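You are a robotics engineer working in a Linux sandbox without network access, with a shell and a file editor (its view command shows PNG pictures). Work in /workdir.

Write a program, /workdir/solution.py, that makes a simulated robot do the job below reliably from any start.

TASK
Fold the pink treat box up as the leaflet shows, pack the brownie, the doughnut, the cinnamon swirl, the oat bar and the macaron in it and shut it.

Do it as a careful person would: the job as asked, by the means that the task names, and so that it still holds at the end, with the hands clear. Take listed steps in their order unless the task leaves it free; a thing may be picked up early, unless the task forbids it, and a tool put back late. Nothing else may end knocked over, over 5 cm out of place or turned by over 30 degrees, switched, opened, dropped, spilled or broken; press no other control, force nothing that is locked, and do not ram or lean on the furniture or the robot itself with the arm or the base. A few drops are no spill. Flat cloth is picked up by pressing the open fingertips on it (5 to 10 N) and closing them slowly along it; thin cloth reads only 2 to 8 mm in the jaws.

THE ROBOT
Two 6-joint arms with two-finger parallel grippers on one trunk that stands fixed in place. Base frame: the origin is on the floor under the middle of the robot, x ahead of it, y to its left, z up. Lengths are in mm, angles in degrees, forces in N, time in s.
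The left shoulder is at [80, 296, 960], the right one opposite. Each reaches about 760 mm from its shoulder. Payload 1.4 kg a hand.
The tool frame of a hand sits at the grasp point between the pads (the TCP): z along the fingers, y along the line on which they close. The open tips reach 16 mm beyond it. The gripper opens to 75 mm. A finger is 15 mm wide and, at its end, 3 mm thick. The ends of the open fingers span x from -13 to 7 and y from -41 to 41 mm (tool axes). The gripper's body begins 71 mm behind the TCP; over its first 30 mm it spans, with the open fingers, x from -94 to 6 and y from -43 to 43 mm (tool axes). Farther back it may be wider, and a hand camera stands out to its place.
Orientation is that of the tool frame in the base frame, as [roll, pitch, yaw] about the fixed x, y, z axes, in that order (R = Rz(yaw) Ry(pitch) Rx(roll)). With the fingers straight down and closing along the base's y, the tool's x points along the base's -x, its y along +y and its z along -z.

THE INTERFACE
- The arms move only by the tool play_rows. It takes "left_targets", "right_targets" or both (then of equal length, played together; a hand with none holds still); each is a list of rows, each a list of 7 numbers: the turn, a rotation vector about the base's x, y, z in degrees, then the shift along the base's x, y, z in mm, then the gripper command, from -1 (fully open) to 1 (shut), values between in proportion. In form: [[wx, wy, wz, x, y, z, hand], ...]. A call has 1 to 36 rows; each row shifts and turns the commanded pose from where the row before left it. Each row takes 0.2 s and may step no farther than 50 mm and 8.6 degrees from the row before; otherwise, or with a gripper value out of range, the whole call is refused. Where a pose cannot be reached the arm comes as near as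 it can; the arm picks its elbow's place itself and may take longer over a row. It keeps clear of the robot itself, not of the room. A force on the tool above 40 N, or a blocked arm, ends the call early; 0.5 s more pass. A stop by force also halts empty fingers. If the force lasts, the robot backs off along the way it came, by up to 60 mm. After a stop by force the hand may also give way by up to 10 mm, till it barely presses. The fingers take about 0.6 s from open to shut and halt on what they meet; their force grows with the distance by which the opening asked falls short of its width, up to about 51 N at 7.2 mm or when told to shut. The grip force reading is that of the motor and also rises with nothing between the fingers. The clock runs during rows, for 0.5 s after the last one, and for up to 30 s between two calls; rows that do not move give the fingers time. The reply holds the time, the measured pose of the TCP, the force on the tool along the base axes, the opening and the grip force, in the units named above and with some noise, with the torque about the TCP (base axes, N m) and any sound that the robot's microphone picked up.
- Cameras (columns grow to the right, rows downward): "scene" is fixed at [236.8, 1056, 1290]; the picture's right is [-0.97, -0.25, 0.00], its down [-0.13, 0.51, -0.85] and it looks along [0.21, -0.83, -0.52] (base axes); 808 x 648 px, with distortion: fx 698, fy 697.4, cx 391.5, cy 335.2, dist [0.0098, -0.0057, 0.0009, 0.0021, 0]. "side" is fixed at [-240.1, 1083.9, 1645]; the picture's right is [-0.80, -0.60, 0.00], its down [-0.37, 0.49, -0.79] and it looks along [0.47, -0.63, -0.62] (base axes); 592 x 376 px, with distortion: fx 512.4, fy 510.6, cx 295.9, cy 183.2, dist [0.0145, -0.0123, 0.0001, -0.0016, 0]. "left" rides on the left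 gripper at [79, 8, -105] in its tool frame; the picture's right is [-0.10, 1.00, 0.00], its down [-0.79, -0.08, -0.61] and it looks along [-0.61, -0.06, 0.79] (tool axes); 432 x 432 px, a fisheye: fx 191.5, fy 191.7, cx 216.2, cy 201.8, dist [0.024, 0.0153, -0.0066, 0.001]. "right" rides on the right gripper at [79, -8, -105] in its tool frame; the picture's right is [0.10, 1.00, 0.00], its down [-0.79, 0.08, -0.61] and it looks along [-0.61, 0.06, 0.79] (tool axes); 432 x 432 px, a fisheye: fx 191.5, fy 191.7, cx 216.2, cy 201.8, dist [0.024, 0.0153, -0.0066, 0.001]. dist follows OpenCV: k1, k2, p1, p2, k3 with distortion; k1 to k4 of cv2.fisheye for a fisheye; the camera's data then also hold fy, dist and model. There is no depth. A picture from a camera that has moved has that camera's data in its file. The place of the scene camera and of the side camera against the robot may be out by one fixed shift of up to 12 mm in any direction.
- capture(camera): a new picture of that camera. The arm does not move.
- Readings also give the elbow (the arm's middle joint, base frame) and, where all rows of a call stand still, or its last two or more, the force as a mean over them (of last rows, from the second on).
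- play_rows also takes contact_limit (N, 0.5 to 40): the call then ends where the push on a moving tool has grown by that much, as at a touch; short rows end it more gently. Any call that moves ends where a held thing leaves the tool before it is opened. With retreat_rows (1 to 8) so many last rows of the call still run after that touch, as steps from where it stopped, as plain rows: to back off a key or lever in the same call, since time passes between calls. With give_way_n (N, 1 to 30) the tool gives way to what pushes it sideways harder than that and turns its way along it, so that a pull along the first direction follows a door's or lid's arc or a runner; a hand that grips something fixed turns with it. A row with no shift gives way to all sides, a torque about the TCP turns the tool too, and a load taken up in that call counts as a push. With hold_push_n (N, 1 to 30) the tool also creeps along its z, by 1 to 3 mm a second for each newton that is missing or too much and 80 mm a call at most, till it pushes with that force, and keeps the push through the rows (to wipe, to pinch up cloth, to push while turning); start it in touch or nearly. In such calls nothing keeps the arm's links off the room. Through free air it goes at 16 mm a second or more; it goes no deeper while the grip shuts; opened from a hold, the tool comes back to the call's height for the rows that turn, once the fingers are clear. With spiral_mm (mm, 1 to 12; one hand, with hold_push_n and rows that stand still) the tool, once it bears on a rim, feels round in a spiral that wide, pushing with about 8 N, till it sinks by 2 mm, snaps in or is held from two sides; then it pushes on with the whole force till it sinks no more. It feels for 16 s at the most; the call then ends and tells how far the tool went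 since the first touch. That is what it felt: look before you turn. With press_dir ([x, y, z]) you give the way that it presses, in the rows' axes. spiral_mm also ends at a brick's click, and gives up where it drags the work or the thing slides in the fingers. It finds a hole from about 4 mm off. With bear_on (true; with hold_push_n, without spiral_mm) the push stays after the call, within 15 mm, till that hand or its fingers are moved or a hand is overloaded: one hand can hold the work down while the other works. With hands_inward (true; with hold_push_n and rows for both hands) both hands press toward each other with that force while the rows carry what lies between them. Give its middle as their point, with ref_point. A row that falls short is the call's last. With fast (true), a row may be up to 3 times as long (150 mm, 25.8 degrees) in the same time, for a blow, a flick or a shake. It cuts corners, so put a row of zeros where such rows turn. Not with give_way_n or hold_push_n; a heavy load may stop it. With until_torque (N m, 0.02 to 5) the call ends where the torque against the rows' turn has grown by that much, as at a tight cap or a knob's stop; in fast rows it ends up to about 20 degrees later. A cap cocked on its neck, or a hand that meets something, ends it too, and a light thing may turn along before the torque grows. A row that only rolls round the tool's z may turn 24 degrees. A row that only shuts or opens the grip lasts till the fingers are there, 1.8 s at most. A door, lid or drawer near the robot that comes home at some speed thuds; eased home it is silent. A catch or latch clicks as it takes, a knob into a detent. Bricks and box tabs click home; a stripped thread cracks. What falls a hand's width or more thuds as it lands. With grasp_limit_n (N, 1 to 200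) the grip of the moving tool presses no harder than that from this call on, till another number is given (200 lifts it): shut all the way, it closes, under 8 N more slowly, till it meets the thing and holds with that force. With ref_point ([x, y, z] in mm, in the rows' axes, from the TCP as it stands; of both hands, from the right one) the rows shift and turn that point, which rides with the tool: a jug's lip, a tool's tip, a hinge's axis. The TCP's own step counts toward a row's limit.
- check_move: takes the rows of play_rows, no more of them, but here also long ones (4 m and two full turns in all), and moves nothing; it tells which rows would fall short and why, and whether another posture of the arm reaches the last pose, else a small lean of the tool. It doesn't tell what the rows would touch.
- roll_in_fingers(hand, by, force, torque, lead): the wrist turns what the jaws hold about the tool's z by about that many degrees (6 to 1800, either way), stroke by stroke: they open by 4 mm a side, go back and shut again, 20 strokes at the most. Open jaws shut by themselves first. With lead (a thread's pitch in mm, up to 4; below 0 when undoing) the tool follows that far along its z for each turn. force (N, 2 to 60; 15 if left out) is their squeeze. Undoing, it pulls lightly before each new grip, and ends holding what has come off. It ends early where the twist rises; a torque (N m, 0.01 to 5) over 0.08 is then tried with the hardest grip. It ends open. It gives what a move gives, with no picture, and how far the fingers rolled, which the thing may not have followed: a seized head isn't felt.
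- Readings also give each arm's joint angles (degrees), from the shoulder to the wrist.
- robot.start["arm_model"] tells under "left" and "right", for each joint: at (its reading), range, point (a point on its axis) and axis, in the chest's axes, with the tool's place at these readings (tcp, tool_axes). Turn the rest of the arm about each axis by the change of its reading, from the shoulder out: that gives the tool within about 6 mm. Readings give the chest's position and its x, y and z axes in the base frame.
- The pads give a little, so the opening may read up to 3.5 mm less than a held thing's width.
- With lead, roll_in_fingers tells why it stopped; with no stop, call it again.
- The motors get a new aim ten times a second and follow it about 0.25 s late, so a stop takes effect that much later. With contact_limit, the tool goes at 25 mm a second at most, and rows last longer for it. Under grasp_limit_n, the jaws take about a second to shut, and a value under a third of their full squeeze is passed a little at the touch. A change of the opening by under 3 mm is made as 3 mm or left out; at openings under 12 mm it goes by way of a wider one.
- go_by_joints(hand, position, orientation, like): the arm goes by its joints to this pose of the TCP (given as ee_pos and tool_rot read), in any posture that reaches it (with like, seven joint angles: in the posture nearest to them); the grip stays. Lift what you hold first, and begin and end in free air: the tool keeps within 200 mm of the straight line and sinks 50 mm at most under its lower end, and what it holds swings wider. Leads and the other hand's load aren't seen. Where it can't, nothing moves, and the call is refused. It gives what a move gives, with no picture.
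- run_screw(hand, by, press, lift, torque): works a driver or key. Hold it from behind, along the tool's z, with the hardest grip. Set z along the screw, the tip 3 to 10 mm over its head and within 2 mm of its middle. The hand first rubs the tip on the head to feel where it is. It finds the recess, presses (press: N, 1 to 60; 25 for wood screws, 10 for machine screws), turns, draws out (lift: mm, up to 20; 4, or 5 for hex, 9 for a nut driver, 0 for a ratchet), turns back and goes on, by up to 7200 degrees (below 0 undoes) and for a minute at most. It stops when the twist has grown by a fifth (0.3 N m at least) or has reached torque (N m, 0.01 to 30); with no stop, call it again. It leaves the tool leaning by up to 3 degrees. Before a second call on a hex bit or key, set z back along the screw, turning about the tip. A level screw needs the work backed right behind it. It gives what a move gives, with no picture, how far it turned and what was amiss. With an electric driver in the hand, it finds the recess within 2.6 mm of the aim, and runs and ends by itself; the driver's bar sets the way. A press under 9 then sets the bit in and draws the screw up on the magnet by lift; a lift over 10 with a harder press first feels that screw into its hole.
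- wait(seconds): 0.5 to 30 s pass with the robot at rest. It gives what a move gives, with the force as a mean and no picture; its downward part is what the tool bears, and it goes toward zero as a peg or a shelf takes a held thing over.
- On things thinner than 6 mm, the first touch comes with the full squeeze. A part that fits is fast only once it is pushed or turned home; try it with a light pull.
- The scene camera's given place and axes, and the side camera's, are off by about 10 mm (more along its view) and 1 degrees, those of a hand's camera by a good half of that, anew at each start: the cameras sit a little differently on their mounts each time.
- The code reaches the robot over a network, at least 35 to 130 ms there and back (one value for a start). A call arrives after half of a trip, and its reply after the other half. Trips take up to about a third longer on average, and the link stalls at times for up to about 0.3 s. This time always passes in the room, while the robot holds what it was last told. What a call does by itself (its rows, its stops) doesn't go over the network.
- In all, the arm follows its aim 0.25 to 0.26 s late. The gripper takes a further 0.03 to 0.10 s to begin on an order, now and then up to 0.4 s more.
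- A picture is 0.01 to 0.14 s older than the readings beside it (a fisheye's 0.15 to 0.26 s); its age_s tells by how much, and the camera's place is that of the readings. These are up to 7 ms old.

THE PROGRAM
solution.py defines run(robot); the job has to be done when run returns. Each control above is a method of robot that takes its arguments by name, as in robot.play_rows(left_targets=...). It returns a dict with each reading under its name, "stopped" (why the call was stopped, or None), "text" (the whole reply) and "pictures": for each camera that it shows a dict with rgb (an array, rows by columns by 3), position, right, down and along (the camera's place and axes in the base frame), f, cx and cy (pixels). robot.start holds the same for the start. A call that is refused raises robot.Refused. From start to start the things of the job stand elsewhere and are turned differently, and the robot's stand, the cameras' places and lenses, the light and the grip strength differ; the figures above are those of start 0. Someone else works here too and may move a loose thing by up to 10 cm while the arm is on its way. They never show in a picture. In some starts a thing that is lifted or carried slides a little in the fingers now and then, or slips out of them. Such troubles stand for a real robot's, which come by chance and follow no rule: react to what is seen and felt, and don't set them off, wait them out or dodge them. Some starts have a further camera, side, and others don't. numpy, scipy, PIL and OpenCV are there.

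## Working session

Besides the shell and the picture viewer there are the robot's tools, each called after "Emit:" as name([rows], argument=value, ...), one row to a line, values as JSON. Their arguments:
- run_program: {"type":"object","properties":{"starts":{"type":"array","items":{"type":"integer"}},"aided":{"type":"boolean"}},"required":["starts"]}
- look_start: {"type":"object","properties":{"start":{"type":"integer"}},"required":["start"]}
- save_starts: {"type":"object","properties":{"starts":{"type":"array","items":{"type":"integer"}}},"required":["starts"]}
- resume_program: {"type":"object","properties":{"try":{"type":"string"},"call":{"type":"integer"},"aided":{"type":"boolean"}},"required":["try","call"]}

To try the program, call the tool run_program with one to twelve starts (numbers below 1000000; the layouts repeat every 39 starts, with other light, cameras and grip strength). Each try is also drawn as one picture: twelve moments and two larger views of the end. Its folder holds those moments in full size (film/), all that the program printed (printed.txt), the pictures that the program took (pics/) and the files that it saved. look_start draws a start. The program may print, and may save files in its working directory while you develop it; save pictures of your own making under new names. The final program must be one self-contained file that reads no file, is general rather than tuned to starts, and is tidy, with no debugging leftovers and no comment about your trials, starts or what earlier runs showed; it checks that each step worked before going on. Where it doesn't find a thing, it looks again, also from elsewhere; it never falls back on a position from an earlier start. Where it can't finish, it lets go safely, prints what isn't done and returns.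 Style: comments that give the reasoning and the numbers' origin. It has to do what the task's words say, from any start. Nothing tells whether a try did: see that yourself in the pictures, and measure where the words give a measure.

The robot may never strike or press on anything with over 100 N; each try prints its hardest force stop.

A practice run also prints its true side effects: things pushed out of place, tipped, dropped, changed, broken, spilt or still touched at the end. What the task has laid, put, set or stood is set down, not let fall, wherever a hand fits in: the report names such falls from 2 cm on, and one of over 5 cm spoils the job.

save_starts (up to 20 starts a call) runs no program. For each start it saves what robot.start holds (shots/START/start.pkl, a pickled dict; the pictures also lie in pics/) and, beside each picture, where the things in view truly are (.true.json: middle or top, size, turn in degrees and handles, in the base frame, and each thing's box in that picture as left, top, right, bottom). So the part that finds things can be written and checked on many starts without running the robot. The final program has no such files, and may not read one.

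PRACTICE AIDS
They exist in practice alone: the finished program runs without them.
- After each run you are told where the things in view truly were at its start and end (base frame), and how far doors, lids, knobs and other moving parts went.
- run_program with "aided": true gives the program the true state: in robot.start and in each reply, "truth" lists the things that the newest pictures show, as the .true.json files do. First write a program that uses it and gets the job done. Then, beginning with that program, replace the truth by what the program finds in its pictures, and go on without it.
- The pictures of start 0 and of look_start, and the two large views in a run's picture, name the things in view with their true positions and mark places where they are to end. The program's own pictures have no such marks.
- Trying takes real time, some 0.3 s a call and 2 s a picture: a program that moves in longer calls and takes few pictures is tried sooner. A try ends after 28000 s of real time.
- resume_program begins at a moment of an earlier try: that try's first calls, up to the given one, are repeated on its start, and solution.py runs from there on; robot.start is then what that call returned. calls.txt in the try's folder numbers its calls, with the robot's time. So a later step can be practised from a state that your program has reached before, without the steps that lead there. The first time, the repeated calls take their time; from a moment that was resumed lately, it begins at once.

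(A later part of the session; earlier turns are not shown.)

```bash
cd /workdir && cat src/4_arm.py src/9_job.py
```

```text
# ------------------------------------------------------------------------- moving the arms

OPEN = 75.0                         # widest opening of the jaws


class Link:
    """The robot, with its newest readings and the sounds heard so far."""

    def __init__(self, robot):
        self.robot, self.readings, self.sounds = robot, robot.start, ""
        self.food = False                           # whether treats may lie in or over the box
        self.lose_commands()

    def read(self, side):
        turned = Rotation.from_euler("xyz", self.readings[side + "_tool_rot"], degrees=True)
        return pose(turned.as_matrix(), self.readings[side + "_ee_pos"])

    def lose_commands(self):
        """After a stop both arms are commanded to where they are, give or take some millimetres."""
        self.commands, self.adrift = {side: self.read(side) for side in MOUNT}, set(MOUNT)

    def call(self, control, **arguments):
        try:
            reply = getattr(self.robot, control)(**arguments)
        except self.robot.Refused as refusal:
            raise Stopped(str(refusal)) from refusal
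        if "left_ee_pos" in reply:
            self.readings = reply
        self.sounds += str(reply.get("heard", ""))
        return reply

    def capture(self, camera):
        return View(self.call("capture", camera=camera)["pictures"][camera], self.food)

    def wait(self, seconds):
        self.call("wait", seconds=seconds)


class Arm:
    """One arm, moved in true poses by way of its calibration."""

    def __init__(self, link, side):
        self.link, self.side, self.calibration = link, side, Calibration(side)
        self.target, self.opening = self.now, self.gap

    def reading(self, name):
        return self.link.readings[f"{self.side}_{name}"]

    @property
    def read(self):
        return self.link.read(self.side)

    @property
    def now(self):
        return self.calibration.true(self.read)

    @property
    def gap(self):
        return self.reading("finger_gap")

    @property
    def pressing(self):
        """How hard the hand presses down."""
        return self.reading("ft_force")[2]

    def margin(self, T):
        """Positive where the arm can take a pose: the degrees left, with 2 mm counting as one."""
        q, stretch = solve(self.side, shift(*-self.calibration.foot) @ T)
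        q = q - self.calibration.offsets
        return min(*(q - JOINT_MIN), *(JOINT_MAX - q), stretch / 2,
                   trunk_clearance(self.side, forward(self.side, q)) / 2)

    def trim(self, asked, wanted):
        """The next push to ask for: near the trunk the arm is up to twice as stiff as reckoned."""
        return np.clip(asked + np.clip(0.6 * (wanted - self.pressing), -8, 9), -6, wanted + 7)

    def view(self):
        self.link.wait(0.5)                         # a picture is older than the readings beside it
        view = self.link.capture(self.side)
        view.pose = self.calibration.camera(self.read, view.pose)
        return view

    def rows_to(self, target, opening, pace, twirl):
        """The rows that take the commanded pose to a true pose."""
        def remaining():
            return np.r_[rotvec(goal @ inv(command)), (goal - command)[:3, 3]]

        self.target, self.opening = target, opening
        command, goal = self.link.commands[self.side], self.calibration.read(target)
        count = max(1, norm(remaining()[:3]) / twirl, norm(remaining()[3:]) / pace)
        for left in range(int(np.ceil(count)), 0, -1):
            row = np.round(remaining() / left, 1)           # as the robot rounds them
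            command[:] = pose(turn(row[:3]) @ command[:3, :3], command[:3, 3] + row[3:])
            yield np.r_[row, np.clip(1 - 2 * opening / OPEN, -1, 1)].tolist()

    def follow(self, way, pace=25.0, twirl=7.0, squeeze=None):
        """Go through (pose, opening) pairs, by at most pace mm and twirl degrees a row."""
        legs, rows = zip(*[(leg, row) for leg, stop in enumerate(way)
                           for row in self.rows_to(*stop, pace, twirl)])
        limit = {"grasp_limit_n": squeeze} if squeeze else {}
        for i in range(0, len(rows), 36):
            reply = self.link.call("play_rows", **{self.side + "_targets": list(rows[i:i + 36])},
                                   **limit)
            why = reply["stopped"] or next((reply[k] for k in reply if "out of reach" in k), None)
            if why:
                self.link.lose_commands()
                # Card that yields in the jaws counts as lost; check_grip tells whether it is.
                eased = re.search(r"row (\d+).*held thing left", why)
                if not eased or self.link.food:
                    raise Stopped(f"{self.side} arm: {why}")
                return self.follow(way[legs[:i + int(eased[1])][-1]:], pace, twirl)

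    def move(self, target, opening=None, rows=1, **options):
        """Go to a pose, and stay there for the rest of the rows."""
        self.follow([(target, self.opening if opening is None else opening)] * rows, **options)

    def check_grip(self, what, least, most):
        """Wait until the jaws have come to rest, and see that they hold something that thick."""
        for _ in range(6):
            before = self.gap
            self.move(self.target)
            if abs(self.gap - before) < 0.4:
                break
        if not least < self.gap < most:
            raise Stopped(f"the {what} is not between the fingers")

    def above(self, T, height):
        """The pose with the tips over T's at that height, as upright as the reach allows."""
        tips = np.maximum(apply(T, TIP), (-np.inf, -np.inf, TABLE + height))
        upright = Rotation.align_vectors([-EZ], [T[:3, 2]])[0].as_matrix() @ T[:3, :3]
        outward = bearing(tips - MOUNT[self.side])
        options = [tool_at(hanging(yaw, lean, outward) @ DOWN @ upright, tips)
                   for lean in range(0, 61, 5) for yaw in (0, -8, 8, -16, 16, -30, 30)]
        return max(options, key=lambda option: min(9, self.margin(option)))

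    def travel(self, target, opening, height=80, pace=45, squeeze=200):
        """Up to a height over the table, across and down to the target."""
        stations = [self.now, self.above(self.now, height), self.above(target, height), target]
        way = []
        for leg, (a, b) in enumerate(zip(stations, stations[1:])):
            # Turning joint by joint never crosses a limit; the tips are kept on their line.
            qa, qb = joints(self.side, a), joints(self.side, b)
            for k in np.linspace(0, 1, int(np.abs(qb - qa).max() / 7.5) + 2)[1:]:
                T = forward(self.side, qa + k * (qb - qa))
                off = apply((1 - k) * a + k * b - T, TIP)
                T = shift(*(np.maximum(off, 0) * EZ if leg == 1 else off)) @ T
                short = 10 - trunk_clearance(self.side, self.calibration.read(T))
                way.append((shift(np.clip(short, 0, 40) * (k < 1), 0, 0) @ T,
                            opening if leg else self.opening))
        self.follow(way, pace, 8.3, squeeze)

    def park(self):
        """Out of the way of the other arm and of the cameras."""
        rest = vec(320, 440, 950) if self.side == "left" else vec(300, -400, 930)
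        if norm(apply(self.now, TIP) - rest) > 30:
            self.travel(tool_at(hanging(), rest), OPEN, 150)

    def anchor(self):
        """In free air, make the commanded pose known again: rows only ever add to it.

        A stop shifts it, and so may a long, hard push."""
        if self.side in self.link.adrift or norm((self.now - self.target)[:3, 3]) > 3:
            here = self.calibration.read(self.now)
            angles = Rotation.from_matrix(here[:3, :3]).as_euler("xyz", degrees=True)
            self.link.call("go_by_joints", hand=self.side, position=here[:3, 3].tolist(),
                           orientation=angles.tolist(), like=self.reading("joint angles"))
            self.link.commands[self.side] = here
            self.link.adrift.discard(self.side)

    def withdraw(self):
        """Let go, back out along the fingers and move away from the other hand."""
        aside = shift(0, np.sign(MOUNT[self.side][1] - self.now[1, 3]) * 70, 0)
        for _ in range(3):
            with suppress(Stopped):
                if apply(self.now, TIP)[2] < TABLE + 110:
                    gap = OPEN if self.gap > 1 else 0
                    self.move(self.now @ shift(0, 0, -4), gap, rows=3, squeeze=200)
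                    self.move(shift(0, 0, 25) @ self.now @ shift(0, 0, -45), pace=12)
                self.move(self.above(aside @ self.now, 130))
                return self.anchor()
            with suppress(Stopped):
                self.anchor()



# -------------------------------------------------------------------------------- the job

# Calibration poses: how far from the arm's foot they are centred, then for each the hand's
# (yaw, lean, toward) and the fingertips' (ahead, left, height).  They spread all joint angles.
LOOKS = {
    "left": (340, [(0, 0, 0, -20, 30, 150), (80, 0, 0, 0, -40, 110), (80, 30, 0, 60, 20, 80),
                   (0, 30, 90, 0, 100, 80), (0, 30, -90, 20, -70, 80), (-70, 20, 180, -20, 50, 90),
                   (-85, 25, 0, 90, 60, 80), (-85, 0, 0, 40, 20, 50)]),
    "right": (420, [(0, 0, 0, 0, -60, 130), (50, 0, 0, 20, -70, 110), (45, 25, -55, 60, -90, 90),
                    (0, 25, 0, 100, -40, 110), (0, 35, 0, 140, 10, 75), (-40, 30, -30, 90, -20, 75),
                    (-50, 25, 70, 50, 10, 90), (-50, 0, 0, 20, 20, 80)])}


class Job:
    """The steps of the job.  Each one raises Stopped unless it is seen to have worked."""

    def __init__(self, robot):
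        self.link = Link(robot)
        self.left, self.right = Arm(self.link, "left"), Arm(self.link, "right")
        self.box = self.room = self.packer = None

    def calibrate(self, arm, box_sigma):
        centre, looks = LOOKS[arm.side]
        azimuth = bearing(self.box.pose[:3, 3] - MOUNT[arm.side])
        frame, shots = planar(*MOUNT[arm.side][:2], azimuth, TABLE) @ shift(centre, 0, 0), []
        arm.anchor()
        for yaw, lean, toward, *spot in looks:
            options = [frame @ tool_at(hanging(k * yaw, k * lean, toward), spot)
                       for k in (1, 0.85, 0.7, 0.5)]
            arm.travel(max(options, key=lambda T: min(5, arm.margin(T))), OPEN)
            self.link.wait(0.5)
            shots.append((self.link.capture(arm.side), arm.read))
        arm.calibration, self.box.pose = calibrate(arm.side, shots, self.box.pose,
                                                   self.box.angles, box_sigma)
        return [view for view, _ in shots]

    def survey(self):
        cameras = list(self.link.robot.start["pictures"])
        place = find_blank([self.link.capture(camera) for camera in cameras])
        if place is None:
            raise Stopped("the blank is not in sight")
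        self.box = Box(self.link, place)
        views = self.calibrate(self.left, (40, 40, 5))
        self.left.park()
        views += [self.box.register(camera) for camera in cameras if camera not in MOUNT]
        self.room = Room([self.left.view(), self.right.view(), *views], self.box.pose)

    def draw_near(self, hinge):
        """Slide the box under a fingertip until the left hand can work at hinge(box)."""
        arm, box = self.left, self.box

        def ease(place):
            return hinge(Box(self.link, planar(*place, TABLE))).ease

        for _ in range(4):
            if ease(box.place) > 1:
                return
            places = [box.place + (x, y, 0) for x in range(-180, 61, 20) for y in range(-80, 161, 20)
                      if box.place[0] + x > self.room.edge + 85]
            cost = self.room.crowding(places, box.angles) + norm(places - box.place) / 15
            goal = places[np.argmin(cost - [3 * ease(place) for place in places])]
            upright = hanging(bearing(box.pose[:3, 3] - MOUNT["left"]))
            R = arm.above(tool_at(upright, apply(box.pose, (0, 30, 0))), 60)[:3, :3]

            def spot(place, z):
                return tool_at(R, apply(planar(*place, TABLE), (0, 30, z)))

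            box.approach(arm, lambda: spot(box.place, 60), 0)
            # 10 N of pressure; the table's friction then takes about 5.5 N to overcome.
            force = vec(*5.5 * polar(bearing(goal - box.place)), -10)
            route = self.room.route(box.place, goal, box.angles)
            arm.follow([(spot(box.place, 8), 0)]
                       + [(loaded("left", spot(box.place, 1), force * EZ), 0)] * 3
                       + [(loaded("left", spot(place, 1), force), 0) for place in route], pace=10)
            arm.follow([(shift(0, 0, z) @ arm.now, 0) for z in (0, 5, 70)])
            box.pose = planar(*goal, TABLE)
            box.look(arm)
        raise Stopped("the blank does not slide")

    def carry(self, goal):
        """Slide the box to a place by the upright panel that the left hand holds."""
        arm, box = self.left, self.box
        grip = inv(box.pose) @ arm.target
        arm.follow([(planar(*place, TABLE) @ grip, 0)
                    for place in self.room.route(box.place, goal, box.angles)])
        box.pose = planar(*goal, TABLE)

    def bring(self, least_y, tolerance=(15, 25, 8), spot=None):
        """Move the box to its working place by its right side, unless it is there."""
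        arm, box = self.left, self.box
        goal = self.room.place(box.angles, least_y, spot)

        def right_side(box):
            return Hinge(box, arm, (96.5, 0), 0, [(0, 0, 30), (0, 0, 70)])

        for slack in (1, 1.5, 2, 3):
            if (np.abs(box.place - goal) / tolerance < slack).all():
                return
            self.right.park()
            self.draw_near(right_side)
            hinge = right_side(box)
            hinge.way_round = max((1, -1), key=lambda way: min(
                arm.margin(planar(*place, TABLE) @ tool_at(hanging(90 * way), (96.5, 0, 30)))
                for place in (box.place, goal)))
            u = 40 * cos(box.angles["right side"])
            hinge.approach(0, u, 70, TIP, 40, 115)
            arm.follow([(hinge.at(0, u, 32), 40), (hinge.at(0, 0, 32), 0)], squeeze=25)
            arm.check_grip("right side", *ONE_LAYER)
            self.carry(goal)
            arm.follow([(hinge.at(0, u, z), 40) for z in (32, 32, 32, 75)], squeeze=200)
            box.look(arm)
        raise Stopped("the box does not come to its working place")

    def fold_flap(self, name, least_y, top, seconds):
        """Fold a flap from flat.  One that points at the robot is lifted farther out."""
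        flap, near = Flap(self.box, self.left, name), name.startswith("left")
        if flap.angle < 18:
            if near:
                self.bring(least_y, (6, 40, 3), flap.edge)
            flap.lift()
        flap.pinch()
        if near:
            self.carry(self.room.place({**self.box.angles, name: 90}, least_y))
        flap.overfold(top, seconds)
        return flap

    def fold_side(self, name):
        if name == "right side":
            self.draw_near(lambda box: Flap(box, self.left, name))
        else:
            self.bring(190)
        self.fold_flap(name, 190, 136, 6)
        self.box.check(name, 65)

    def calibrate_right(self):
        self.bring(190)
        self.left.park()
        self.calibrate(self.right, (0.5, 0.5, 0.1))
        self.right.park()

    def lift_inner_wall(self):
        self.bring(190)
        Flap(self.box, self.left, "inner wall").lift()

    def fold_ear(self, name):
        # The farther out the table's edge keeps the box, the more it has to be before the arm.
        self.bring(190 + 2 * max(0, self.room.edge - 285), (20, 20, 10))
        fold_ear(self.box, self.left, name)
        self.box.check(name, 60)

    def raise_front(self):
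        if self.box.angles["inner wall"] < 12:
            self.lift_inner_wall()
        self.bring(190, (25, 30, 12))
        pin_base(self.box, self.left)
        raise_front_wall(self.box, self.right)
        self.right.park()
        self.left.move(shift(0, 15, 90) @ self.left.now)
        self.box.check("front wall", 25)

    def lock_front(self):
        box, left, right = self.box, self.left, self.right
        if box.angles["wall top"] > 80:             # a hand was stopped only after the click
            return
        self.bring(140)
        pin_base(box, left)
        hinge = Hinge(box, right, (-55, -79), -90, [(-35, 70, 80), (0, 0, 60), (0, 0, 17)], CANTS[3:])
        square = {name: 90 for name in PANELS if name.endswith(("side", "ear", "front wall"))}
        self.link.sounds, sprung = "", None
        try:
            roll_inner_wall(hinge)
            sprung = box.angles, box.ranges
            box.angles, box.ranges = {**box.angles, **square, "wall top": 55, "inner wall": 121}, {}
            left.follow([(shift(*box.pose[:3, :3] @ away) @ left.now, 0)
                         for away in ((0, 0, 8), (0, 25, 80), (65, 25, 80))])
            for y in (-75, -78, -72, -75):
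                if press_wall_top(box, left, 70, y, hinge) and "click" in self.link.sounds:
                    break
        finally:
            if "click" in self.link.sounds:
                box.angles.update({"wall top": 88, "inner wall": 92})
            elif sprung:
                box.angles, box.ranges = sprung
            rise = TABLE + 90 - apply(left.now, TIP)[2]
            left.follow([(shift(0, y, rise) @ left.now, 0) for y in (10, 130)])
            if hinge.where(TIP)[1] < 45:
                let_front_wall_go(hinge)
        right.park()
        if "click" not in self.link.sounds:
            raise Stopped("the tabs have not clicked")

    def fold_lid_part(self, name):
        self.bring(140, (20, 40, 10))
        if name == "flap":
            # Left at about 55 degrees, it keeps clear of the wings, and is tucked in later.
            self.fold_flap(name, 140, 108, 0)
            self.box.check(name, 35)
        else:
            self.fold_flap(name, 140, 125, 2).flatten(160 if name == "right wing" else 150)
            self.box.check(name, 72)

    def raise_back(self):
        self.bring(140, (20, 40, 10))
        crease_back_wall(self.box, self.left)
        press_wall_top(self.box, self.left, 0, -76)   # each grip on it eases the tabs out a little

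    def pack(self):
        self.bring(100, (45, 45, 20) if self.packer else (20, 20, 10))
        self.packer = self.packer or Packer(self.box, self.room, self.left, self.right)
        self.link.food = True
        self.packer.pack_one()

    def shut(self):
        box, lid = self.box, Lid(self.box, self.left, self.right)
        self.right.park()
        if box.angles["lid"] < 10:
            self.bring(100, (40, 40, 15))
        lid.swing_over()
        try:
            lid.tuck()
            lid.press_home()
        finally:
            box.expect({"back wall": (89, 35, 90), "lid": (91, 25, 93), "flap": (88, 30, 90)})
        lid.look_from_front()
        self.right.park()
        box.check("lid", 175 - box.angles["back wall"])

    def steps(self):
        """(what is done, method, arguments), in order."""
        return [("find the blank", self.survey),
                ("fold the right side", self.fold_side, "right side"),
                ("calibrate the right arm", self.calibrate_right),
                ("fold the left side", self.fold_side, "left side"),
                ("lift the inner wall's edge", self.lift_inner_wall),
                *((f"fold the {where} ear", self.fold_ear, f"{where} ear")
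                  for where in ("right front", "left front", "left back", "right back")),
                ("raise the front wall", self.raise_front),
                ("lock the front wall", self.lock_front),
                *((f"fold the lid's {name}", self.fold_lid_part, name)
                  for name in ("flap", "right wing", "left wing")),
                ("raise the back wall", self.raise_back),
                *((f"pack treat {i + 1} of 5", self.pack) for i in range(len(TREATS))),
                ("shut the lid", self.shut)]

    def clear_hands(self):
        for action in (Arm.withdraw, Arm.park):
            for arm in sorted((self.left, self.right), key=lambda a: -a.now[2, 3]):
                try:
                    action(arm)
                except Stopped as why:
                    print(why)

    def attempt(self, what, method, *arguments):
        for _ in range(4):
            try:
                return method(*arguments)
            except Stopped as why:
                print(f"{what}: {why}")
                self.clear_hands()
                if self.room:
                    self.box.search(self.left.view())
        raise Failed(what)


def run(robot):
    job = Job(robot)
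    steps = job.steps()
    for i, step in enumerate(steps):
        try:
            job.attempt(*step)
        except Failed:
            print("Not done:", ", ".join(what for what, *_ in steps[i:]))
            return
    print("The box is folded, packed and shut.")
```

```bash
cd /workdir && tools/lg 101_start44 19 | cut -c1-260 | head -90; cat dev/hook.py | head -120
```

```text
## 101_start44
1116 == 19 pack treat 5 of 5 (call 705)
1123 treats c708 b12,-7,0/2(+0.70)
1125 m r pick+14 p-118,-218,18 e1,-1,1 F0,-0,0 g74.6/0 | 376,105,-1
1129 m r pick+15 p-118,-217,18 e1,-1,1 F0,0,0 g41.5/4 | 376,105,-1
1130 m r pick+16 p-118,-217,18 e1,-1,1 F1,-0,0 g41.5/4 | 376,105,-1
1130 m r put+6 p-119,-219,32 e-0,-2,0 F0,1,-3 g41.5/4 | 376,105,-1
1131 m r put+7 p-119,-219,32 e-0,-2,0 F0,0,-1 g41.5/4 | 376,105,-1
1133 m r put+6 p-119,-216,97 e-0,1,-1 F0,-0,-2 g37.7/0 | 376,105,-1
1138 m r put_back+7 p-96,-209,24 e23,7,7 F5,-2,20 g74.5/0 | 376,105,-1
1138 PRINT pack treat 5 of 5: right arm: stopped in row 5 (right hand): the held thing left the tool; the commanded pose is now the measured one
1155 treats c731 b15,-7,7/1(+0.84)
1167 treats c735 b15,-7,7/1(?0.23)
1167 PRINT pack treat 5 of 5: the brownie is not where it was
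1185 treats c749 b15,-6,7/2(+0.84)
1190 treats c752 b11,-12,7/-4(+0.61)
1193 m r pick+14 p-121,-228,19 e-2,0,-0 F-1,-1,0 g75.0/0 | 376,105,-1
1196 m r pick+15 p-121,-229,18 e-2,-0,-1 F-0,1,0 g42.3/3 | 376,105,-1
1197 m r pick+16 p-121,-229,18 e-2,-0,-1 F0,0,-0 g42.3/3 | 376,105,-1
1198 m r put+6 p-121,-229,32 e-2,-1,-2 F1,1,-2 g42.3/3 | 376,105,-1
1199 m r put+7 p-121,-229,32 e-2,-1,-2 F-1,0,-2 g42.3/3 | 376,105,-1
1200 m r put+6 p-118,-230,98 e1,-1,-1 F-0,1,-2 g42.3/3 | 376,105,-1
1201 m r put+7 p-118,-230,98 e1,-1,-1 F-0,0,-2 g42.3/4 | 376,105,-1
1208 look r put+10 #106 d1 n186 a0.98 z-1.0 err 10.6,0.2,0.2
1209 m r put+14 p-45,-21,92 e-0,-2,-3 F2,2,-0 g42.3/4 | 376,105,-1
1211 m r put+16 p-45,-21,10 e0,-2,1 F-1,-1,1 g42.3/3 | 376,105,-1
1214 m r put+17 p-44,-20,90 e1,-1,-0 F1,2,-2 g51.3/0 | 376,105,-1
1215 DONE pack treat 5 of 5 RS=90 LS=89 RBE=86 LBE=88 RFE=90 LFE=90 FW=90 WT=88 IW=91 BW=27 RW=99 LW=95 FL=46 387,105,-1 m(1,45,15/1) c(55,41,14/-49) 


# ======================================================================= DEV ONLY (logging)
import sys, pickle, glob, os, traceback, time
np.set_printoptions(precision=0, suppress=True, linewidth=250)
SH = {n: ''.join(w[0] for w in n.split()).upper() for n in PANELS}; SH.update({'lid': 'LID', 'flap': 'FL'})
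TN = {n: 'pink treat box ' + {'flap': 'lid flap', 'left wing': 'left lid wing', 'right wing': 'right lid wing'}.get(n, n) for n in PANELS}
class D: truth = {}; calls = 0; job = None; last = {}; views = []; t = 0
_print = print
def log(*a):
    with open('log.txt', 'a') as f: _print(f'{D.t:.0f}', *a, file=f)
def print(*a): log('PRINT', *a); _print(*a)
def f0(v, n=0): return ','.join(f'{x:.{n}f}' for x in v)
def tplace():
    b = D.truth.get('pink treat box'); return vec(*b['centre'][:2], b['yaw']) if b else None
def tstate():
    if not D.truth: return ''
    b = D.truth['pink treat box']; s = f"| {f0(tplace())}" + (f" z{b['centre'][2]:.0f}" if b['centre'][2] > 742.5 else '')
    for n in PANELS:
        a = D.truth.get(TN[n], {}).get('now')
        if a is not None and abs(a - D.last.get(n, 0)) >= 2: s += f' {SH[n]}={a:.0f}'; D.last[n] = a
    return s
def caller():
    f = sys._getframe(2)
    while f.f_code.co_name in ('move', 'travel', 'approach', 'check_grip', '_follow', '_look', '<lambda>'): f = f.f_back
    return f'{f.f_code.co_name}+{f.f_lineno - f.f_code.co_firstlineno}'
_call = Link.call
def call(self, control, **kw):
    D.calls += 1; r = _call(self, control, **kw); D.t = r.get('time', D.t)
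    D.truth.update({t['name']: t for t in r.get('truth') or []})
    for k, v in r.items():
        if not (k.startswith(('left_', 'right_', 'chest', 'stop')) or 'joints allow' in k or k in ('text', 'time', 'truth', 'pictures', 'arm_model', 'taken')): log('  !', k, ':', str(v)[:200])
    return r
Link.call = call
_fol = Arm.follow
def _follow(self, way, *a, **kw):
    try: _fol(self, way, *a, **kw)
    finally:
        B = D.job.box.pose if D.job.box else np.eye(4); tr = sys._getframe(1).f_code.co_name == 'travel'
        m = min(self.margin(T) for T, _ in way)
        log(('  t ' if tr else '  m ') + self.side[0], caller(), f'p{f0(apply(inv(B) @ self.now, TIP))} e{f0(B[:3, :3].T @ apply(self.now - way[-1][0], TIP))} F{f0(B[:3, :3].T @ self.reading("ft_force"))} g{self.gap:.1f}/{self.reading("gripper_force"):.0f}' + (f' m{m:.0f}' if m < 1 else ''), tstate())
Arm.follow = _follow
_tr = View.track
def track(self, box, angles, ranges, *a):
    r = _tr(self, box, angles, ranges, *a); D.fit = (r[2], self.agreement(r[0], r[1]), r[0][2, 3] - TABLE)
    D.views.append(dict(t=D.t, png=cv2.imencode('.png', self.data['rgb'])[1], data={k: v for k, v in self.data.items() if k != 'rgb'}, pose=self.pose, box=box, angles=dict(angles), ranges=ranges, result=(r[0], dict(r[1]), r[2]), truth=dict(D.truth)))
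    return r
View.track = track
_lk = Box.look
def _look(self, arm):
    d = -1; ranges = self.ranges
    try: d = _lk(self, arm); return d
    finally:
        log('  look', arm.side[0], caller(), f'#{len(D.views) - 1} d{d:.0f} n{D.fit[0]} a{D.fit[1]:.2f} z{D.fit[2]:.1f}', 'err ' + f0(self.place - tplace(), 1) if D.truth else f0(self.place),
            *[f"{SH[n]}={self.angles[n]:.0f}" + (f"({D.truth[TN[n]]['now']:.0f})" if TN[n] in D.truth else '') for n in ranges or {}])
Box.look = _look
def terr(t):
    g = D.truth.get(t.name)
    if t.pose is None: return t.name[0] + '-'
    return t.name[0] + (f0(t.pose[:3, 3] - g['centre'] + (0, 0, t.height / 2)) + (f"/{(yaw_of(t.pose) - g['yaw'] + t.symmetry / 2) % t.symmetry - t.symmetry / 2:.0f}" if len(t.half) > 1 else '') if g else f0(t.pose[:3, 3]))
_fit = Sight.fit; D.q = {}
def fit_(self, t, *a): r = _fit(self, t, *a); D.q[t.name] = r[1]; return r
Sight.fit = fit_
_up = Packer.update
def update_(self, sight, **kw):
    r = _up(self, sight, **kw); log('  treats', f'c{D.calls}', *[f'{terr(t)}({"+" if t in r else "?"}{D.q[t.name]:.2f})' for t in self.waiting]); return r
Packer.update = update_
def inbox():
    if not D.truth: return ''
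    B = inv(planar(*tplace(), TABLE))
    return ' '.join(f"{n[0]}({f0(apply(B, D.truth[n]['centre']))}/{D.truth[n]['yaw'] - tplace()[2]:.0f})" for n in TREATS if n in D.truth and abs(apply(B, D.truth[n]['centre'])[1]) < 85)
def run(robot):
    job = D.job = Job(robot); first = 0; D.t = robot.start['time']
    D.truth.update({t['name']: t for t in robot.start.get('truth') or []})
    key = lambda r: np.r_[r['left_ee_pos'], r['right_ee_pos'], r['time'] / 20]
    if D.t > 1:
        S = min((pickle.load(open(f, 'rb')) for f in glob.glob(f'/workdir/runs/{RESUME}*/state*.pkl')), key=lambda S: norm(S['key'] - key(robot.start)))
        first, D.calls, D.truth = S['i'], S['calls'], {**S['truth'], **D.truth} if D.truth else {}; job.box = Box(job.link, None); job.room = Room.__new__(Room); job.room.__dict__ = S['room']; job.box.__dict__.update(S['box'])
        for a in (job.left, job.right): x, job.link.commands[a.side], a.opening = S[a.side]; job.link.adrift = set(); a.calibration = Calibration(a.side, x)
        job.__dict__.update(S.get('extra', {}))
        if S.get('packer'):
            def mkt(d): t = Treat(d['name']); t.pose = d['pose']; return t
            P = job.packer = Packer(job.box, job.room, job.left, job.right); P.board = S['packer'][0]; P.waiting, P.packed = ([mkt(d) for d in l] for l in S['packer'][1:]); P.packed = {t: inv(job.box.pose) @ t.pose for t in P.packed}; job.link.food = True
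    try:
        for i, step in list(enumerate(job.steps()))[first:LAST]:
            if i:
                job.link.wait(0.5); job.packer and job.packer.others(None)
                pickle.dump(dict(i=i, calls=D.calls, truth=D.truth, key=key(job.link.readings), room=job.room.__dict__, box={k: v for k, v in job.box.__dict__.items() if k != 'link'},
                    extra={k: v for k, v in job.__dict__.items() if k not in ('link', 'left', 'right', 'box', 'room', 'packer')},
                    packer=job.packer and (job.packer.board, [t.__dict__ for t in job.packer.waiting], [t.__dict__ for t in job.packer.packed]),
                    **{a.side: (np.r_[a.calibration.offsets, a.calibration.foot, a.calibration.camera_error], job.link.commands[a.side], a.opening) for a in (job.left, job.right)}), open(f'state{i}.pkl', 'wb'))
            log(f'== {i} {step[0]} (call {D.calls})'); job.attempt(*step)
            log('DONE', step[0], *[f"{SH[n]}={D.truth[TN[n]]['now']:.0f}" for n in PANELS if TN[n] in D.truth and abs(D.truth[TN[n]]['now']) > 2], f0(job.box.place), inbox())
        log('FINISHED')
    except Exception as e:
        print('FAIL', traceback.format_exc() if not isinstance(e, Failed) else e)
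    pickle.dump(D.views, open('views.pkl', 'wb'))
```

```bash
cd /workdir && ls runs/101_start44 | head -40; grep -n "" runs/101_start44/calls.txt | sed -n 712,726p | cut -c1-300; grep -A14 "^1131" runs/101_start44/log.txt | cut -c1-250
```

```text
calls.txt
film
film.png
log.txt
pics
printed.txt
solution.py
state1.pkl
state10.pkl
state11.pkl
state12.pkl
state13.pkl
state14.pkl
state15.pkl
state16.pkl
state17.pkl
state18.pkl
state19.pkl
state2.pkl
state20.pkl
state3.pkl
state4.pkl
state5.pkl
state6.pkl
state7.pkl
state8.pkl
state9.pkl
views.pkl
712:712 1130.5 s play_rows
713:713 1131.3 s play_rows
714:714 1133.0 s play_rows
715:715 1133.7 s go_by_joints
716:716 1135.7 s play_rows
717:717 1137.9 s play_rows
718:718 1139.0 s play_rows
719:719 1139.8 s go_by_joints
720:720 1141.0 s play_rows
721:721 1142.7 s play_rows
722:722 1143.9 s play_rows
723:723 1145.3 s play_rows
724:724 1149.5 s play_rows
725:725 1150.5 s wait
726:726 1150.5 s capture
1131   m r put+7 p-119,-219,32 e-0,-2,0 F0,0,-1 g41.5/4 | 376,105,-1
1133   m r put+6 p-119,-216,97 e-0,1,-1 F0,-0,-2 g37.7/0 | 376,105,-1
1136   t r put_back+6 p-119,-217,31 e0,-0,4 F-1,-1,8 g0.0/18 | 376,105,-1
1138   m r put_back+7 p-96,-209,24 e23,7,7 F5,-2,20 g74.5/0 | 376,105,-1
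1138 PRINT pack treat 5 of 5: right arm: stopped in row 5 (right hand): the held thing left the tool; the commanded pose is now the measured one
1139   m l withdraw+9 p-69,263,209 e-0,0,0 F2,-0,0 g75.0/0 | 376,105,-1
1141   m r withdraw+7 p-92,-207,29 e5,3,1 F1,0,2 g75.0/0 | 376,105,-1
1143   m r withdraw+8 p-96,-218,95 e-0,1,-2 F1,-0,-0 g75.0/0 | 376,105,-1
1144   m r withdraw+9 p-98,-289,129 e-2,-1,-1 F-1,-1,-1 g75.0/0 | 376,105,-1
1145   t l park+4 p-67,334,211 e2,1,1 F-1,-1,-1 g75.0/0 | 376,105,-1
1150   t r park+4 p-86,-508,191 e0,-1,1 F2,-0,2 g75.0/0 | 376,105,-1
1154   t r go+4 p19,-241,186 e-0,0,2 F1,0,0 g75.0/0 | 376,105,-1
1155   treats c731 b15,-7,7/1(+0.84)
1159   t r park+4 p-84,-509,192 e0,-2,2 F2,-2,1 g75.0/0 | 376,105,-1
1166   t l go+4 p-114,-224,86 e1,1,-1 F3,-3,0 g75.0/0 | 376,105,-1
```

```bash
cd /workdir && tools/lg 101_start41 | cut -c1-250; grep -n "== 1[5-9]" runs/101_start41/log.txt; tools/lg 101_start41 19 | cut -c1-200 | head -70
```

```text
## 101_start41
1105 PRINT pack treat 5 of 5: the cinnamon swirl cannot be gripped
1130 PRINT pack treat 5 of 5: the cinnamon swirl cannot be gripped
1154 PRINT pack treat 5 of 5: the cinnamon swirl cannot be gripped
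1258 PRINT pack treat 5 of 5: the box does not look as it should
1268 PRINT FAIL pack treat 5 of 5
1094 DONE pack treat 4 of 5 RS=90 LS=89 RBE=88 LBE=87 RFE=90 LFE=90 FW=90 WT=88 IW=92 BW=26 RW=92 LW=94 FL=45 407,104,-0 m(0,45,15/-15) d(-50,39,14/-88) o(37,-20,14/1) b(-43,-21,17/1)
457:935 == 15 pack treat 1 of 5 (call 597)
487:998 == 16 pack treat 2 of 5 (call 639)
503:1031 == 17 pack treat 3 of 5 (call 658)
519:1064 == 18 pack treat 4 of 5 (call 677)
535:1096 == 19 pack treat 5 of 5 (call 696)
## 101_start41
1096 == 19 pack treat 5 of 5 (call 696)
1105 treats c700 c-2,-4,0(+0.50)
1105 PRINT pack treat 5 of 5: the cinnamon swirl cannot be gripped
1124 treats c714 c-9,-9,0(+0.55)
1130 treats c717 c-3,-4,0(+0.48)
1130 PRINT pack treat 5 of 5: the cinnamon swirl cannot be gripped
1148 treats c730 c-10,-7,0(+0.55)
1154 treats c733 c-2,-4,0(+0.50)
1154 PRINT pack treat 5 of 5: the cinnamon swirl cannot be gripped
1173 treats c746 c-8,-8,0(+0.55)
1184 m r rake+12 p172,-203,68 e0,-0,-2 F-0,-0,-0 g21.4/0 | 410,107,0
1188 treats c752 c-3,-4,0(+0.61)
1195 treats c755 c-4,-6,0(+0.58)
1197 m r pick+14 p118,-226,19 e-0,1,1 F-2,-0,1 g75.0/0 | 410,107,0
1201 m r pick+15 p120,-227,18 e1,0,1 F2,1,2 g51.9/4 | 410,107,0
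1202 m r pick+16 p120,-227,18 e1,0,1 F3,1,0 g51.9/4 | 410,107,0
1202 m r put+6 p118,-226,30 e-0,1,-2 F0,-1,-2 g51.9/4 | 410,107,0
1203 m r put+7 p118,-226,30 e-0,1,-2 F-0,0,-2 g51.9/4 | 410,107,0
1205 m r put+6 p117,-227,92 e-1,-0,-5 F1,-0,-2 g51.9/4 | 410,107,0
1206 m r put+7 p118,-227,93 e-1,-0,-4 F1,1,-1 g51.9/3 | 410,107,0
1210 look r put+10 #106 d10 n93 a0.96 z-0.5 err -8.7,-7.8,-0.1
1211 m r put+14 p-12,-202,101 e-0,0,-1 F2,1,0 g51.9/4 | 410,107,0
1213 m r put+16 p-14,-211,18 e-1,1,2 F-0,-0,0 g51.9/4 | 410,107,0
1216 m r put+17 p-13,-211,95 e-0,2,-2 F-1,-1,-1 g60.9/0 | 410,107,0
1221 treats c773 c-7,-7,0(+0.62)
1227 treats c776 c-10,-8,0(+0.57)
1229 m r pick+14 p-19,-212,18 e-2,0,1 F-1,-1,1 g74.8/0 | 410,107,0
1233 m r pick+15 p-17,-212,17 e-0,-0,-0 F1,0,-0 g51.3/5 | 410,107,0
1234 m r pick+16 p-17,-212,17 e-0,-0,-0 F-0,0,0 g51.3/5 | 410,107,0
1234 m r put+6 p-18,-212,30 e-1,-0,-2 F-0,-0,-1 g51.3/6 | 410,107,0
1235 m r put+7 p-17,-212,31 e-0,-0,-2 F0,1,-1 g51.3/5 | 410,107,0
1237 m r put+6 p-16,-213,96 e0,-0,-1 F-0,-0,-1 g51.3/5 | 410,107,0
1238 m r put+7 p-16,-212,96 e1,-0,-1 F-0,1,-1 g51.3/5 | 410,107,0
1243 look r put+10 #107 d12 n87 a0.99 z1.6 err 0.7,0.1,0.0
1248 look r put+10 #108 d58 n13 a0.94 z-0.3 err -57.3,-8.2,-2.9
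1251 look r put+10 #110 d-1 n111 a0.63 z1.8 err -4.6,31.9,-1.7
1258 m r put_back+7 p-14,-253,17 e-0,-1,-0 F-1,-1,0 g75.0/0 | 410,107,0
1258 PRINT pack treat 5 of 5: the box does not look as it should
1268 PRINT FAIL pack treat 5 of 5
```

```bash
cd /workdir && cat src/5_box.py src/8a_treats.py && python3 tools/show.py 101_start41:106,107,108,109,110
```

```text
# ----------------------------------------------------------------- keeping track of the box

class Box:
    """What is known of the box: where it stands and how far its hinges are bent."""

    def __init__(self, link, place):
        self.link, self.pose, self.angles = link, place, dict(FLAT)
        self.ranges, self.cameras = {}, {}

    def expect(self, hinges):
        """Tell what a move should have left hinges at, and their bounds: {name: (at, low, high)}."""
        self.angles.update({name: hinge[0] for name, hinge in hinges.items()})
        self.ranges = {name: hinge[1:] for name, hinge in hinges.items()}

    def check(self, name, least):
        if self.angles[name] < least:
            raise Stopped(f"the {name} stands at only {self.angles[name]:.0f} degrees")
        self.ranges = {}

    @property
    def place(self):
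        return place_of(self.pose)

    def register(self, camera):
        """Correct a fixed camera's pose by the flat blank, which the left hand has measured."""
        view = self.link.capture(camera)
        near = fit_area([view], self.pose, FLAT, {})[0]
        seen = view.fit_outline(near, FLAT, (1, 1, 1, 15, 15, 15), {}, (8, 5, 3, 3))[0]
        view.pose = self.cameras[camera] = self.pose @ inv(seen) @ view.pose
        return view

    def fixed_views(self):
        views = [self.link.capture(camera) for camera in self.cameras]
        for view, T in zip(views, self.cameras.values()):
            view.pose = T
        return views

    def search(self, view):
        """Find the box anew, in a hand's view and those of the fixed cameras."""
        views = [view, *self.fixed_views()]
        fits = [fit_area(views, self.pose @ planar(0, 0, yaw), self.angles, self.ranges)
                for yaw in (0, -35, 35)]
        self.pose, self.angles, _ = max(fits, key=lambda fit: fit[2])

    def look(self, arm):
        """Measure the box from a hand.  Gives how far it has moved at the fingertips."""
        view, tips = arm.view(), apply(arm.now, TIP)
        before = apply(inv(self.pose), tips)
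        for last in (False, True):
            seen, angles, count = view.track(self.pose, self.angles, self.ranges)
            if view.agreement(seen, angles) > 0.85:
                break
            if last:
                raise Stopped("the box does not look as it should")
            self.search(view)
        local = apply(inv(seen), tips)
        moved = norm((local - before)[:2])
        if count > 50 or moved > 12:                # a view with few edges can only confirm
            # The box stands level; what tilt the fit has is taken out about the fingertips.
            self.pose = planar(*tips[:2], yaw_of(seen), TABLE) @ shift(*-local[:2], 0)
        self.angles = angles
        return moved

    def approach(self, arm, target, opening, height=80):
        """Go to target(), a pose near the box, looking on the way: it may have been moved."""
        for _ in range(3):
            if arm.margin(target()) < -6:
                raise Stopped("the box is out of reach")
            arm.travel(arm.above(target(), height), opening, height)
            arm.anchor()
            if self.look(arm) < 25:
                arm.travel(target(), opening, height)
                if self.look(arm) < 12:
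                    return
        raise Stopped("the box does not stay in its place")


class Room:
    """Where on the table the box may go."""

    CELL = 5

    def __init__(self, views, blank):
        """The first of the views is that of the parked left hand."""
        grids = [top_view(view, np.maximum(view.table, view.pink * view.silhouette(blank, FLAT)),
                          TABLE, self.CELL) for view in views]
        _, x, y = grids[0]
        free = np.uint8(np.max([grid[0] for grid in grids], axis=0) > 0.5)
        free = cv2.morphologyEx(free, cv2.MORPH_CLOSE, np.ones((5, 5)))
        # From elsewhere than over the near edge, its green face would pass for part of the top.
        self.corner, self.edge = vec(x[0, 0], y[0, 0]), x[0, np.argmax(grids[0][0].mean(axis=0) > 0.3)]
        free[x < self.edge + 10] = 1                # card may stand out over the near edge
        self.clearance = self.CELL * (cv2.distanceTransform(free, cv2.DIST_L2, 3)
                                      - cv2.distanceTransform(1 - free, cv2.DIST_L2, 3))

    def crowding(self, places, angles):
        """For each (x, y, yaw) of the box, by how much it falls short of 20 mm of clearance."""
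        if angles["front wall"] > 40:               # it then stands over the board and the treats
            angles = {**angles, "front wall": 85}
        outline = np.concatenate([apply(T, CORNERS[n]) for n, T in panel_poses(angles).items()])
        points = np.array([apply(planar(*place), outline)[:, :2] for place in places])
        return (20 - sample(self.clearance, (points - self.corner) / self.CELL).min(axis=1)).clip(0)

    def place(self, angles, least_y, spot=None):
        """A free (x, y, yaw) near the right arm, with the whole base on the table.

        Between x = 370 and 405 the left arm reaches all hinges.  Given a spot of the blank, it is
        one where a fingertip can be pressed on the table there instead: past the table's edge,
        and past x = 280, for nearer to the trunk the force readings are too coarse."""
        xs = np.maximum(np.arange(370, 406 if spot is None else 476, 5), self.edge + 108)
        ys = np.arange(least_y, 340, 10)
        places = np.array(list(itertools.product(xs, ys, (0, -5, 5, -10))))
        cost = np.abs(places - (385, least_y, 0)) @ (0.2, 0.15, 0.5) + self.crowding(places, angles)
        if spot is not None:
            out = vec(*(apply(planar(*place), spot)[0] for place in places))
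            cost += 2 * (max(280, self.edge + 20) - out).clip(0)
        return places[np.argmin(cost)]

    def route(self, start, goal, angles):
        """Places from start to goal, bowed aside as far as is needed to miss the other things."""
        k = np.linspace(0, 1, 13)[:, None]
        routes = {(x, y, 0): start + k * (goal - start) + 4 * k * (1 - k) * (x, y, 0)
                  for x in (0, -20, 20) for y in (0, -20, 20, 40, 60)}
        return routes[min(routes, key=lambda bow: norm(bow) / 10
                          + norm(self.crowding(routes[bow], angles)))]



# ----------------------------------------------------------------------- finding the treats

BOARD, BOARD_HEIGHT = vec(95, 125), 12.0            # half sizes and thickness of the serving board
# Half sizes (one for what is round), height, the heights between which it shows its own colour,
# and its place in the box: the round ones at the back, which is filled first.
TREATS = {"macaron": ((21.5,), 24, (4, 20), (0, 41)),
          "cinnamon swirl": ((26,), 22, (6, 16), (54, 35)),
          "doughnut": ((26,), 23, (8, 16), (-54, 35)),
          "oat bar": ((37.5, 20), 22, (22,), (34, -25)),
          "brownie": ((25, 25), 28, (0, 28), (-45, -25))}
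# Logs of red/green, blue/green, brightness and grain, less those of the board: their means and
# spreads as measured in pictures.  A thing with several looks has several rows.
COLOURS = [
    ("brownie", (0.01, 0.30, -0.85, 0.37), (0.073, 0.18, 0.17, 0.64)),
    ("doughnut", (0.07, -0.02, 0.08, 0.72), (0.036, 0.08, 0.18, 0.37)),
    ("doughnut", (-0.05, 0.20, 0.18, 0.93), (0.057, 0.1, 0.18, 0.35)),
    ("cinnamon swirl", (0.08, 0.05, -0.22, 0.74), (0.056, 0.11, 0.16, 0.39)),
    ("oat bar", (0.06, -0.14, 0.07, -0.03), (0.026, 0.08, 0.1, 0.45)),
    ("macaron", (-0.53, 0.02, 0.25, 0.10), (0.038, 0.057, 0.12, 0.64)),
    ("board", (0.00, -0.01, 0.00, -0.20), (0.012, 0.024, 0.067, 0.29)),
    ("board", (0.02, -0.06, -0.23, 0.46), (0.047, 0.094, 0.16, 0.41)),
    ("board", (-0.02, 0.05, 0.10, -0.24), (0.015, 0.028, 0.072, 0.35)),
    ("table", (-0.56, 0.40, 0.03, -0.74), (0.025, 0.038, 0.16, 0.63)),
    ("card", (0.00, 0.69, 0.29, -0.56), (0.045, 0.053, 0.17, 0.75)),
    ("card", (0.11, 0.58, -0.50, 0.70), (0.055, 0.12, 0.2, 0.75)),
    ("robot", (-0.32, 0.66, -0.55, -0.16), (0.032, 0.061, 0.22, 0.76)),
    ("unknown", (-0.1, 0.2, -0.1, 0.5), (0.3, 0.4, 0.6, 1))]

# What a treat passes for in a slanting view, with the light's sheen on it.
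LOOKALIKE = {"cinnamon swirl": "doughnut", "doughnut": "cinnamon swirl", "oat bar": "doughnut"}


def footprint(half, z=0.0):
    """Outline of a disc (one half size) or a rectangle (two)."""
    if len(half) == 1:
        return np.array([(*half[0] * polar(angle), z) for angle in range(0, 360, 20)])
    return edge_points(symmetric(half * vec(1, -1), half), 15, 0)[0] + z * EZ


def distance(beyond):
    """Least signed distance of points from a block, given how far each lies beyond its faces."""
    return (norm(beyond.clip(0)) + beyond.max(axis=-1).clip(None, 0)).min(axis=-1)


@functools.cache
def finger(gap, side):
    """Points on one finger in the tool frame; it widens toward the hand's body."""
    return np.array([(x, side * (gap / 2 + y), 16 - up)
                     for up in range(0, 89, 8) for y in (0, finger_thickness(up))
                     for x in np.linspace(7, -np.interp(up, (0, 25, 45, 60, 70),
                                                        (12, 26, 42, 62, 94)), 5)])


class Treat:
    """A treat, and where it was last seen."""

    def __init__(self, name):
        self.half, self.height, coloured, self.slot = TREATS[name]
        self.name, self.width, self.pose = name, 2 * self.half[-1], None
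        self.opening = min(OPEN, self.width + 24)
        # The blurred rim does not count for its colour.
        self.hull = np.concatenate([footprint(0.93 * vec(*self.half), z) for z in coloured])
        self.symmetry = 15 if len(self.half) == 1 else 90 if np.ptp(self.half) == 0 else 180

    def distance(self, points):
        p = apply(inv(self.pose), points)
        across = np.abs(p[..., :2]) if len(self.half) == 2 else norm(p[..., None, :2])
        return distance(np.concatenate([across - self.half, p[..., 2:] - self.height], axis=-1))


class Sight:
    """A hand camera's view with, for each thing, the chance that a pixel shows it."""

    def __init__(self, arm, ignored=()):
        self.view = view = arm.view()
        light = np.log(view.rgb.sum(axis=2))
        colour = cv2.GaussianBlur(np.dstack([view.red, view.blue, light]), (0, 0), 1)
        self.slope = np.hypot(*map(norm, np.gradient(colour, axis=(0, 1))))
        grain = cv2.medianBlur(np.uint8(np.minimum(1000 * self.slope, 255)), 9)
        colour = np.dstack([colour, np.log(np.float32(grain) + 5)])
        # The oat bar differs from the board by less than the light on the board varies, so each
        # pixel is compared with the plain wood around it.
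        self.wood = wood = (view.blue < -0.45) & (np.abs(view.red) < 0.13)
        colour -= np.median(colour[wood], axis=0) if wood.sum() > 8000 else (0, -0.7, 0.6, 3)
        for limits in ((0.12, 0.25, 0.5, 0.4), (0.04, 0.09, 0.2, 0.4)):
            plain = np.float32((np.abs(colour) < limits).all(axis=2))
            colour -= (cv2.blur(colour * plain[..., None], (121, 121))
                       / (cv2.blur(plain, (121, 121)) + 0.03)[..., None])
        odds = {}
        for name, mean, spread in COLOURS:              # Student's t with 8 degrees of freedom
            squares = np.float32(((colour - mean) / spread) ** 2).sum(axis=2)
            odds[name] = odds.get(name, 0) + (1 + squares / 8) ** -6 / float(np.prod(spread))
        hidden = (sum(self.mask(arm.now, finger(arm.gap, side)) for side in (1, -1))
                  + sum(self.mask(treat.pose, treat.hull) for treat in ignored))
        clear = cv2.dilate(hidden, np.ones((5, 5))) == 0
        self.chance = {name: clear * odds[name] / sum(odds.values()) for name in odds}

    def mask(self, T, points):
        hull = cv2.convexHull(np.int32(16 * self.view.project(apply(T, points))))
        return cv2.fillConvexPoly(np.zeros(self.slope.shape, np.uint8), hull, 1, shift=4)

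    def covers(self, treat, T):
        """Whether a treat at T would lie within the lens's circle and not behind the hand."""
        pixels = self.view.project(apply(T, treat.hull)) - [self.view.data[k] for k in ("cx", "cy")]
        return (norm(pixels).max() < 205 and pixels[:, 1].max() < 30
                and sum(self.chance.values())[self.mask(T, treat.hull) > 0].mean() > 0.92)

    def search(self, image, half, height, yaws, region):
        """(x, y, yaw) at which a footprint covers the most of an image within a region."""
        image = np.float32(image * self.mask(shift(0, 0, height), region * (1, 1, 0)))
        return match([self.view], [image], height, 4, [footprint(half)], yaws)[0]

    def fit(self, treat, place, z):
        """A treat's pose near a place, by colour and outline.

        Also gives the shares of its outline that show it, and it or its lookalike."""
        own = self.chance[treat.name]
        alike = own + self.chance.get(LOOKALIKE.get(treat.name), 0)
        inside = alike - 0.4 * (sum(self.chance.values()) - self.chance["robot"])
        outline = 10 * self.slope.clip(0, 0.08) - 0.5

        def score(place):
            mask = self.mask(planar(*place, z), treat.hull)
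            rim = cv2.morphologyEx(mask, cv2.MORPH_GRADIENT, np.ones((3, 3)))
            return inside[mask > 0].sum() + outline[rim > 0].sum()

        T = planar(*climb(score, place, (4, 4, 6 * (len(treat.half) - 1)), 4)[0], z)
        mask = self.mask(T, treat.hull) > 0
        return T, *(image[mask].sum() / (mask.sum() + 100) for image in (own, alike))
```

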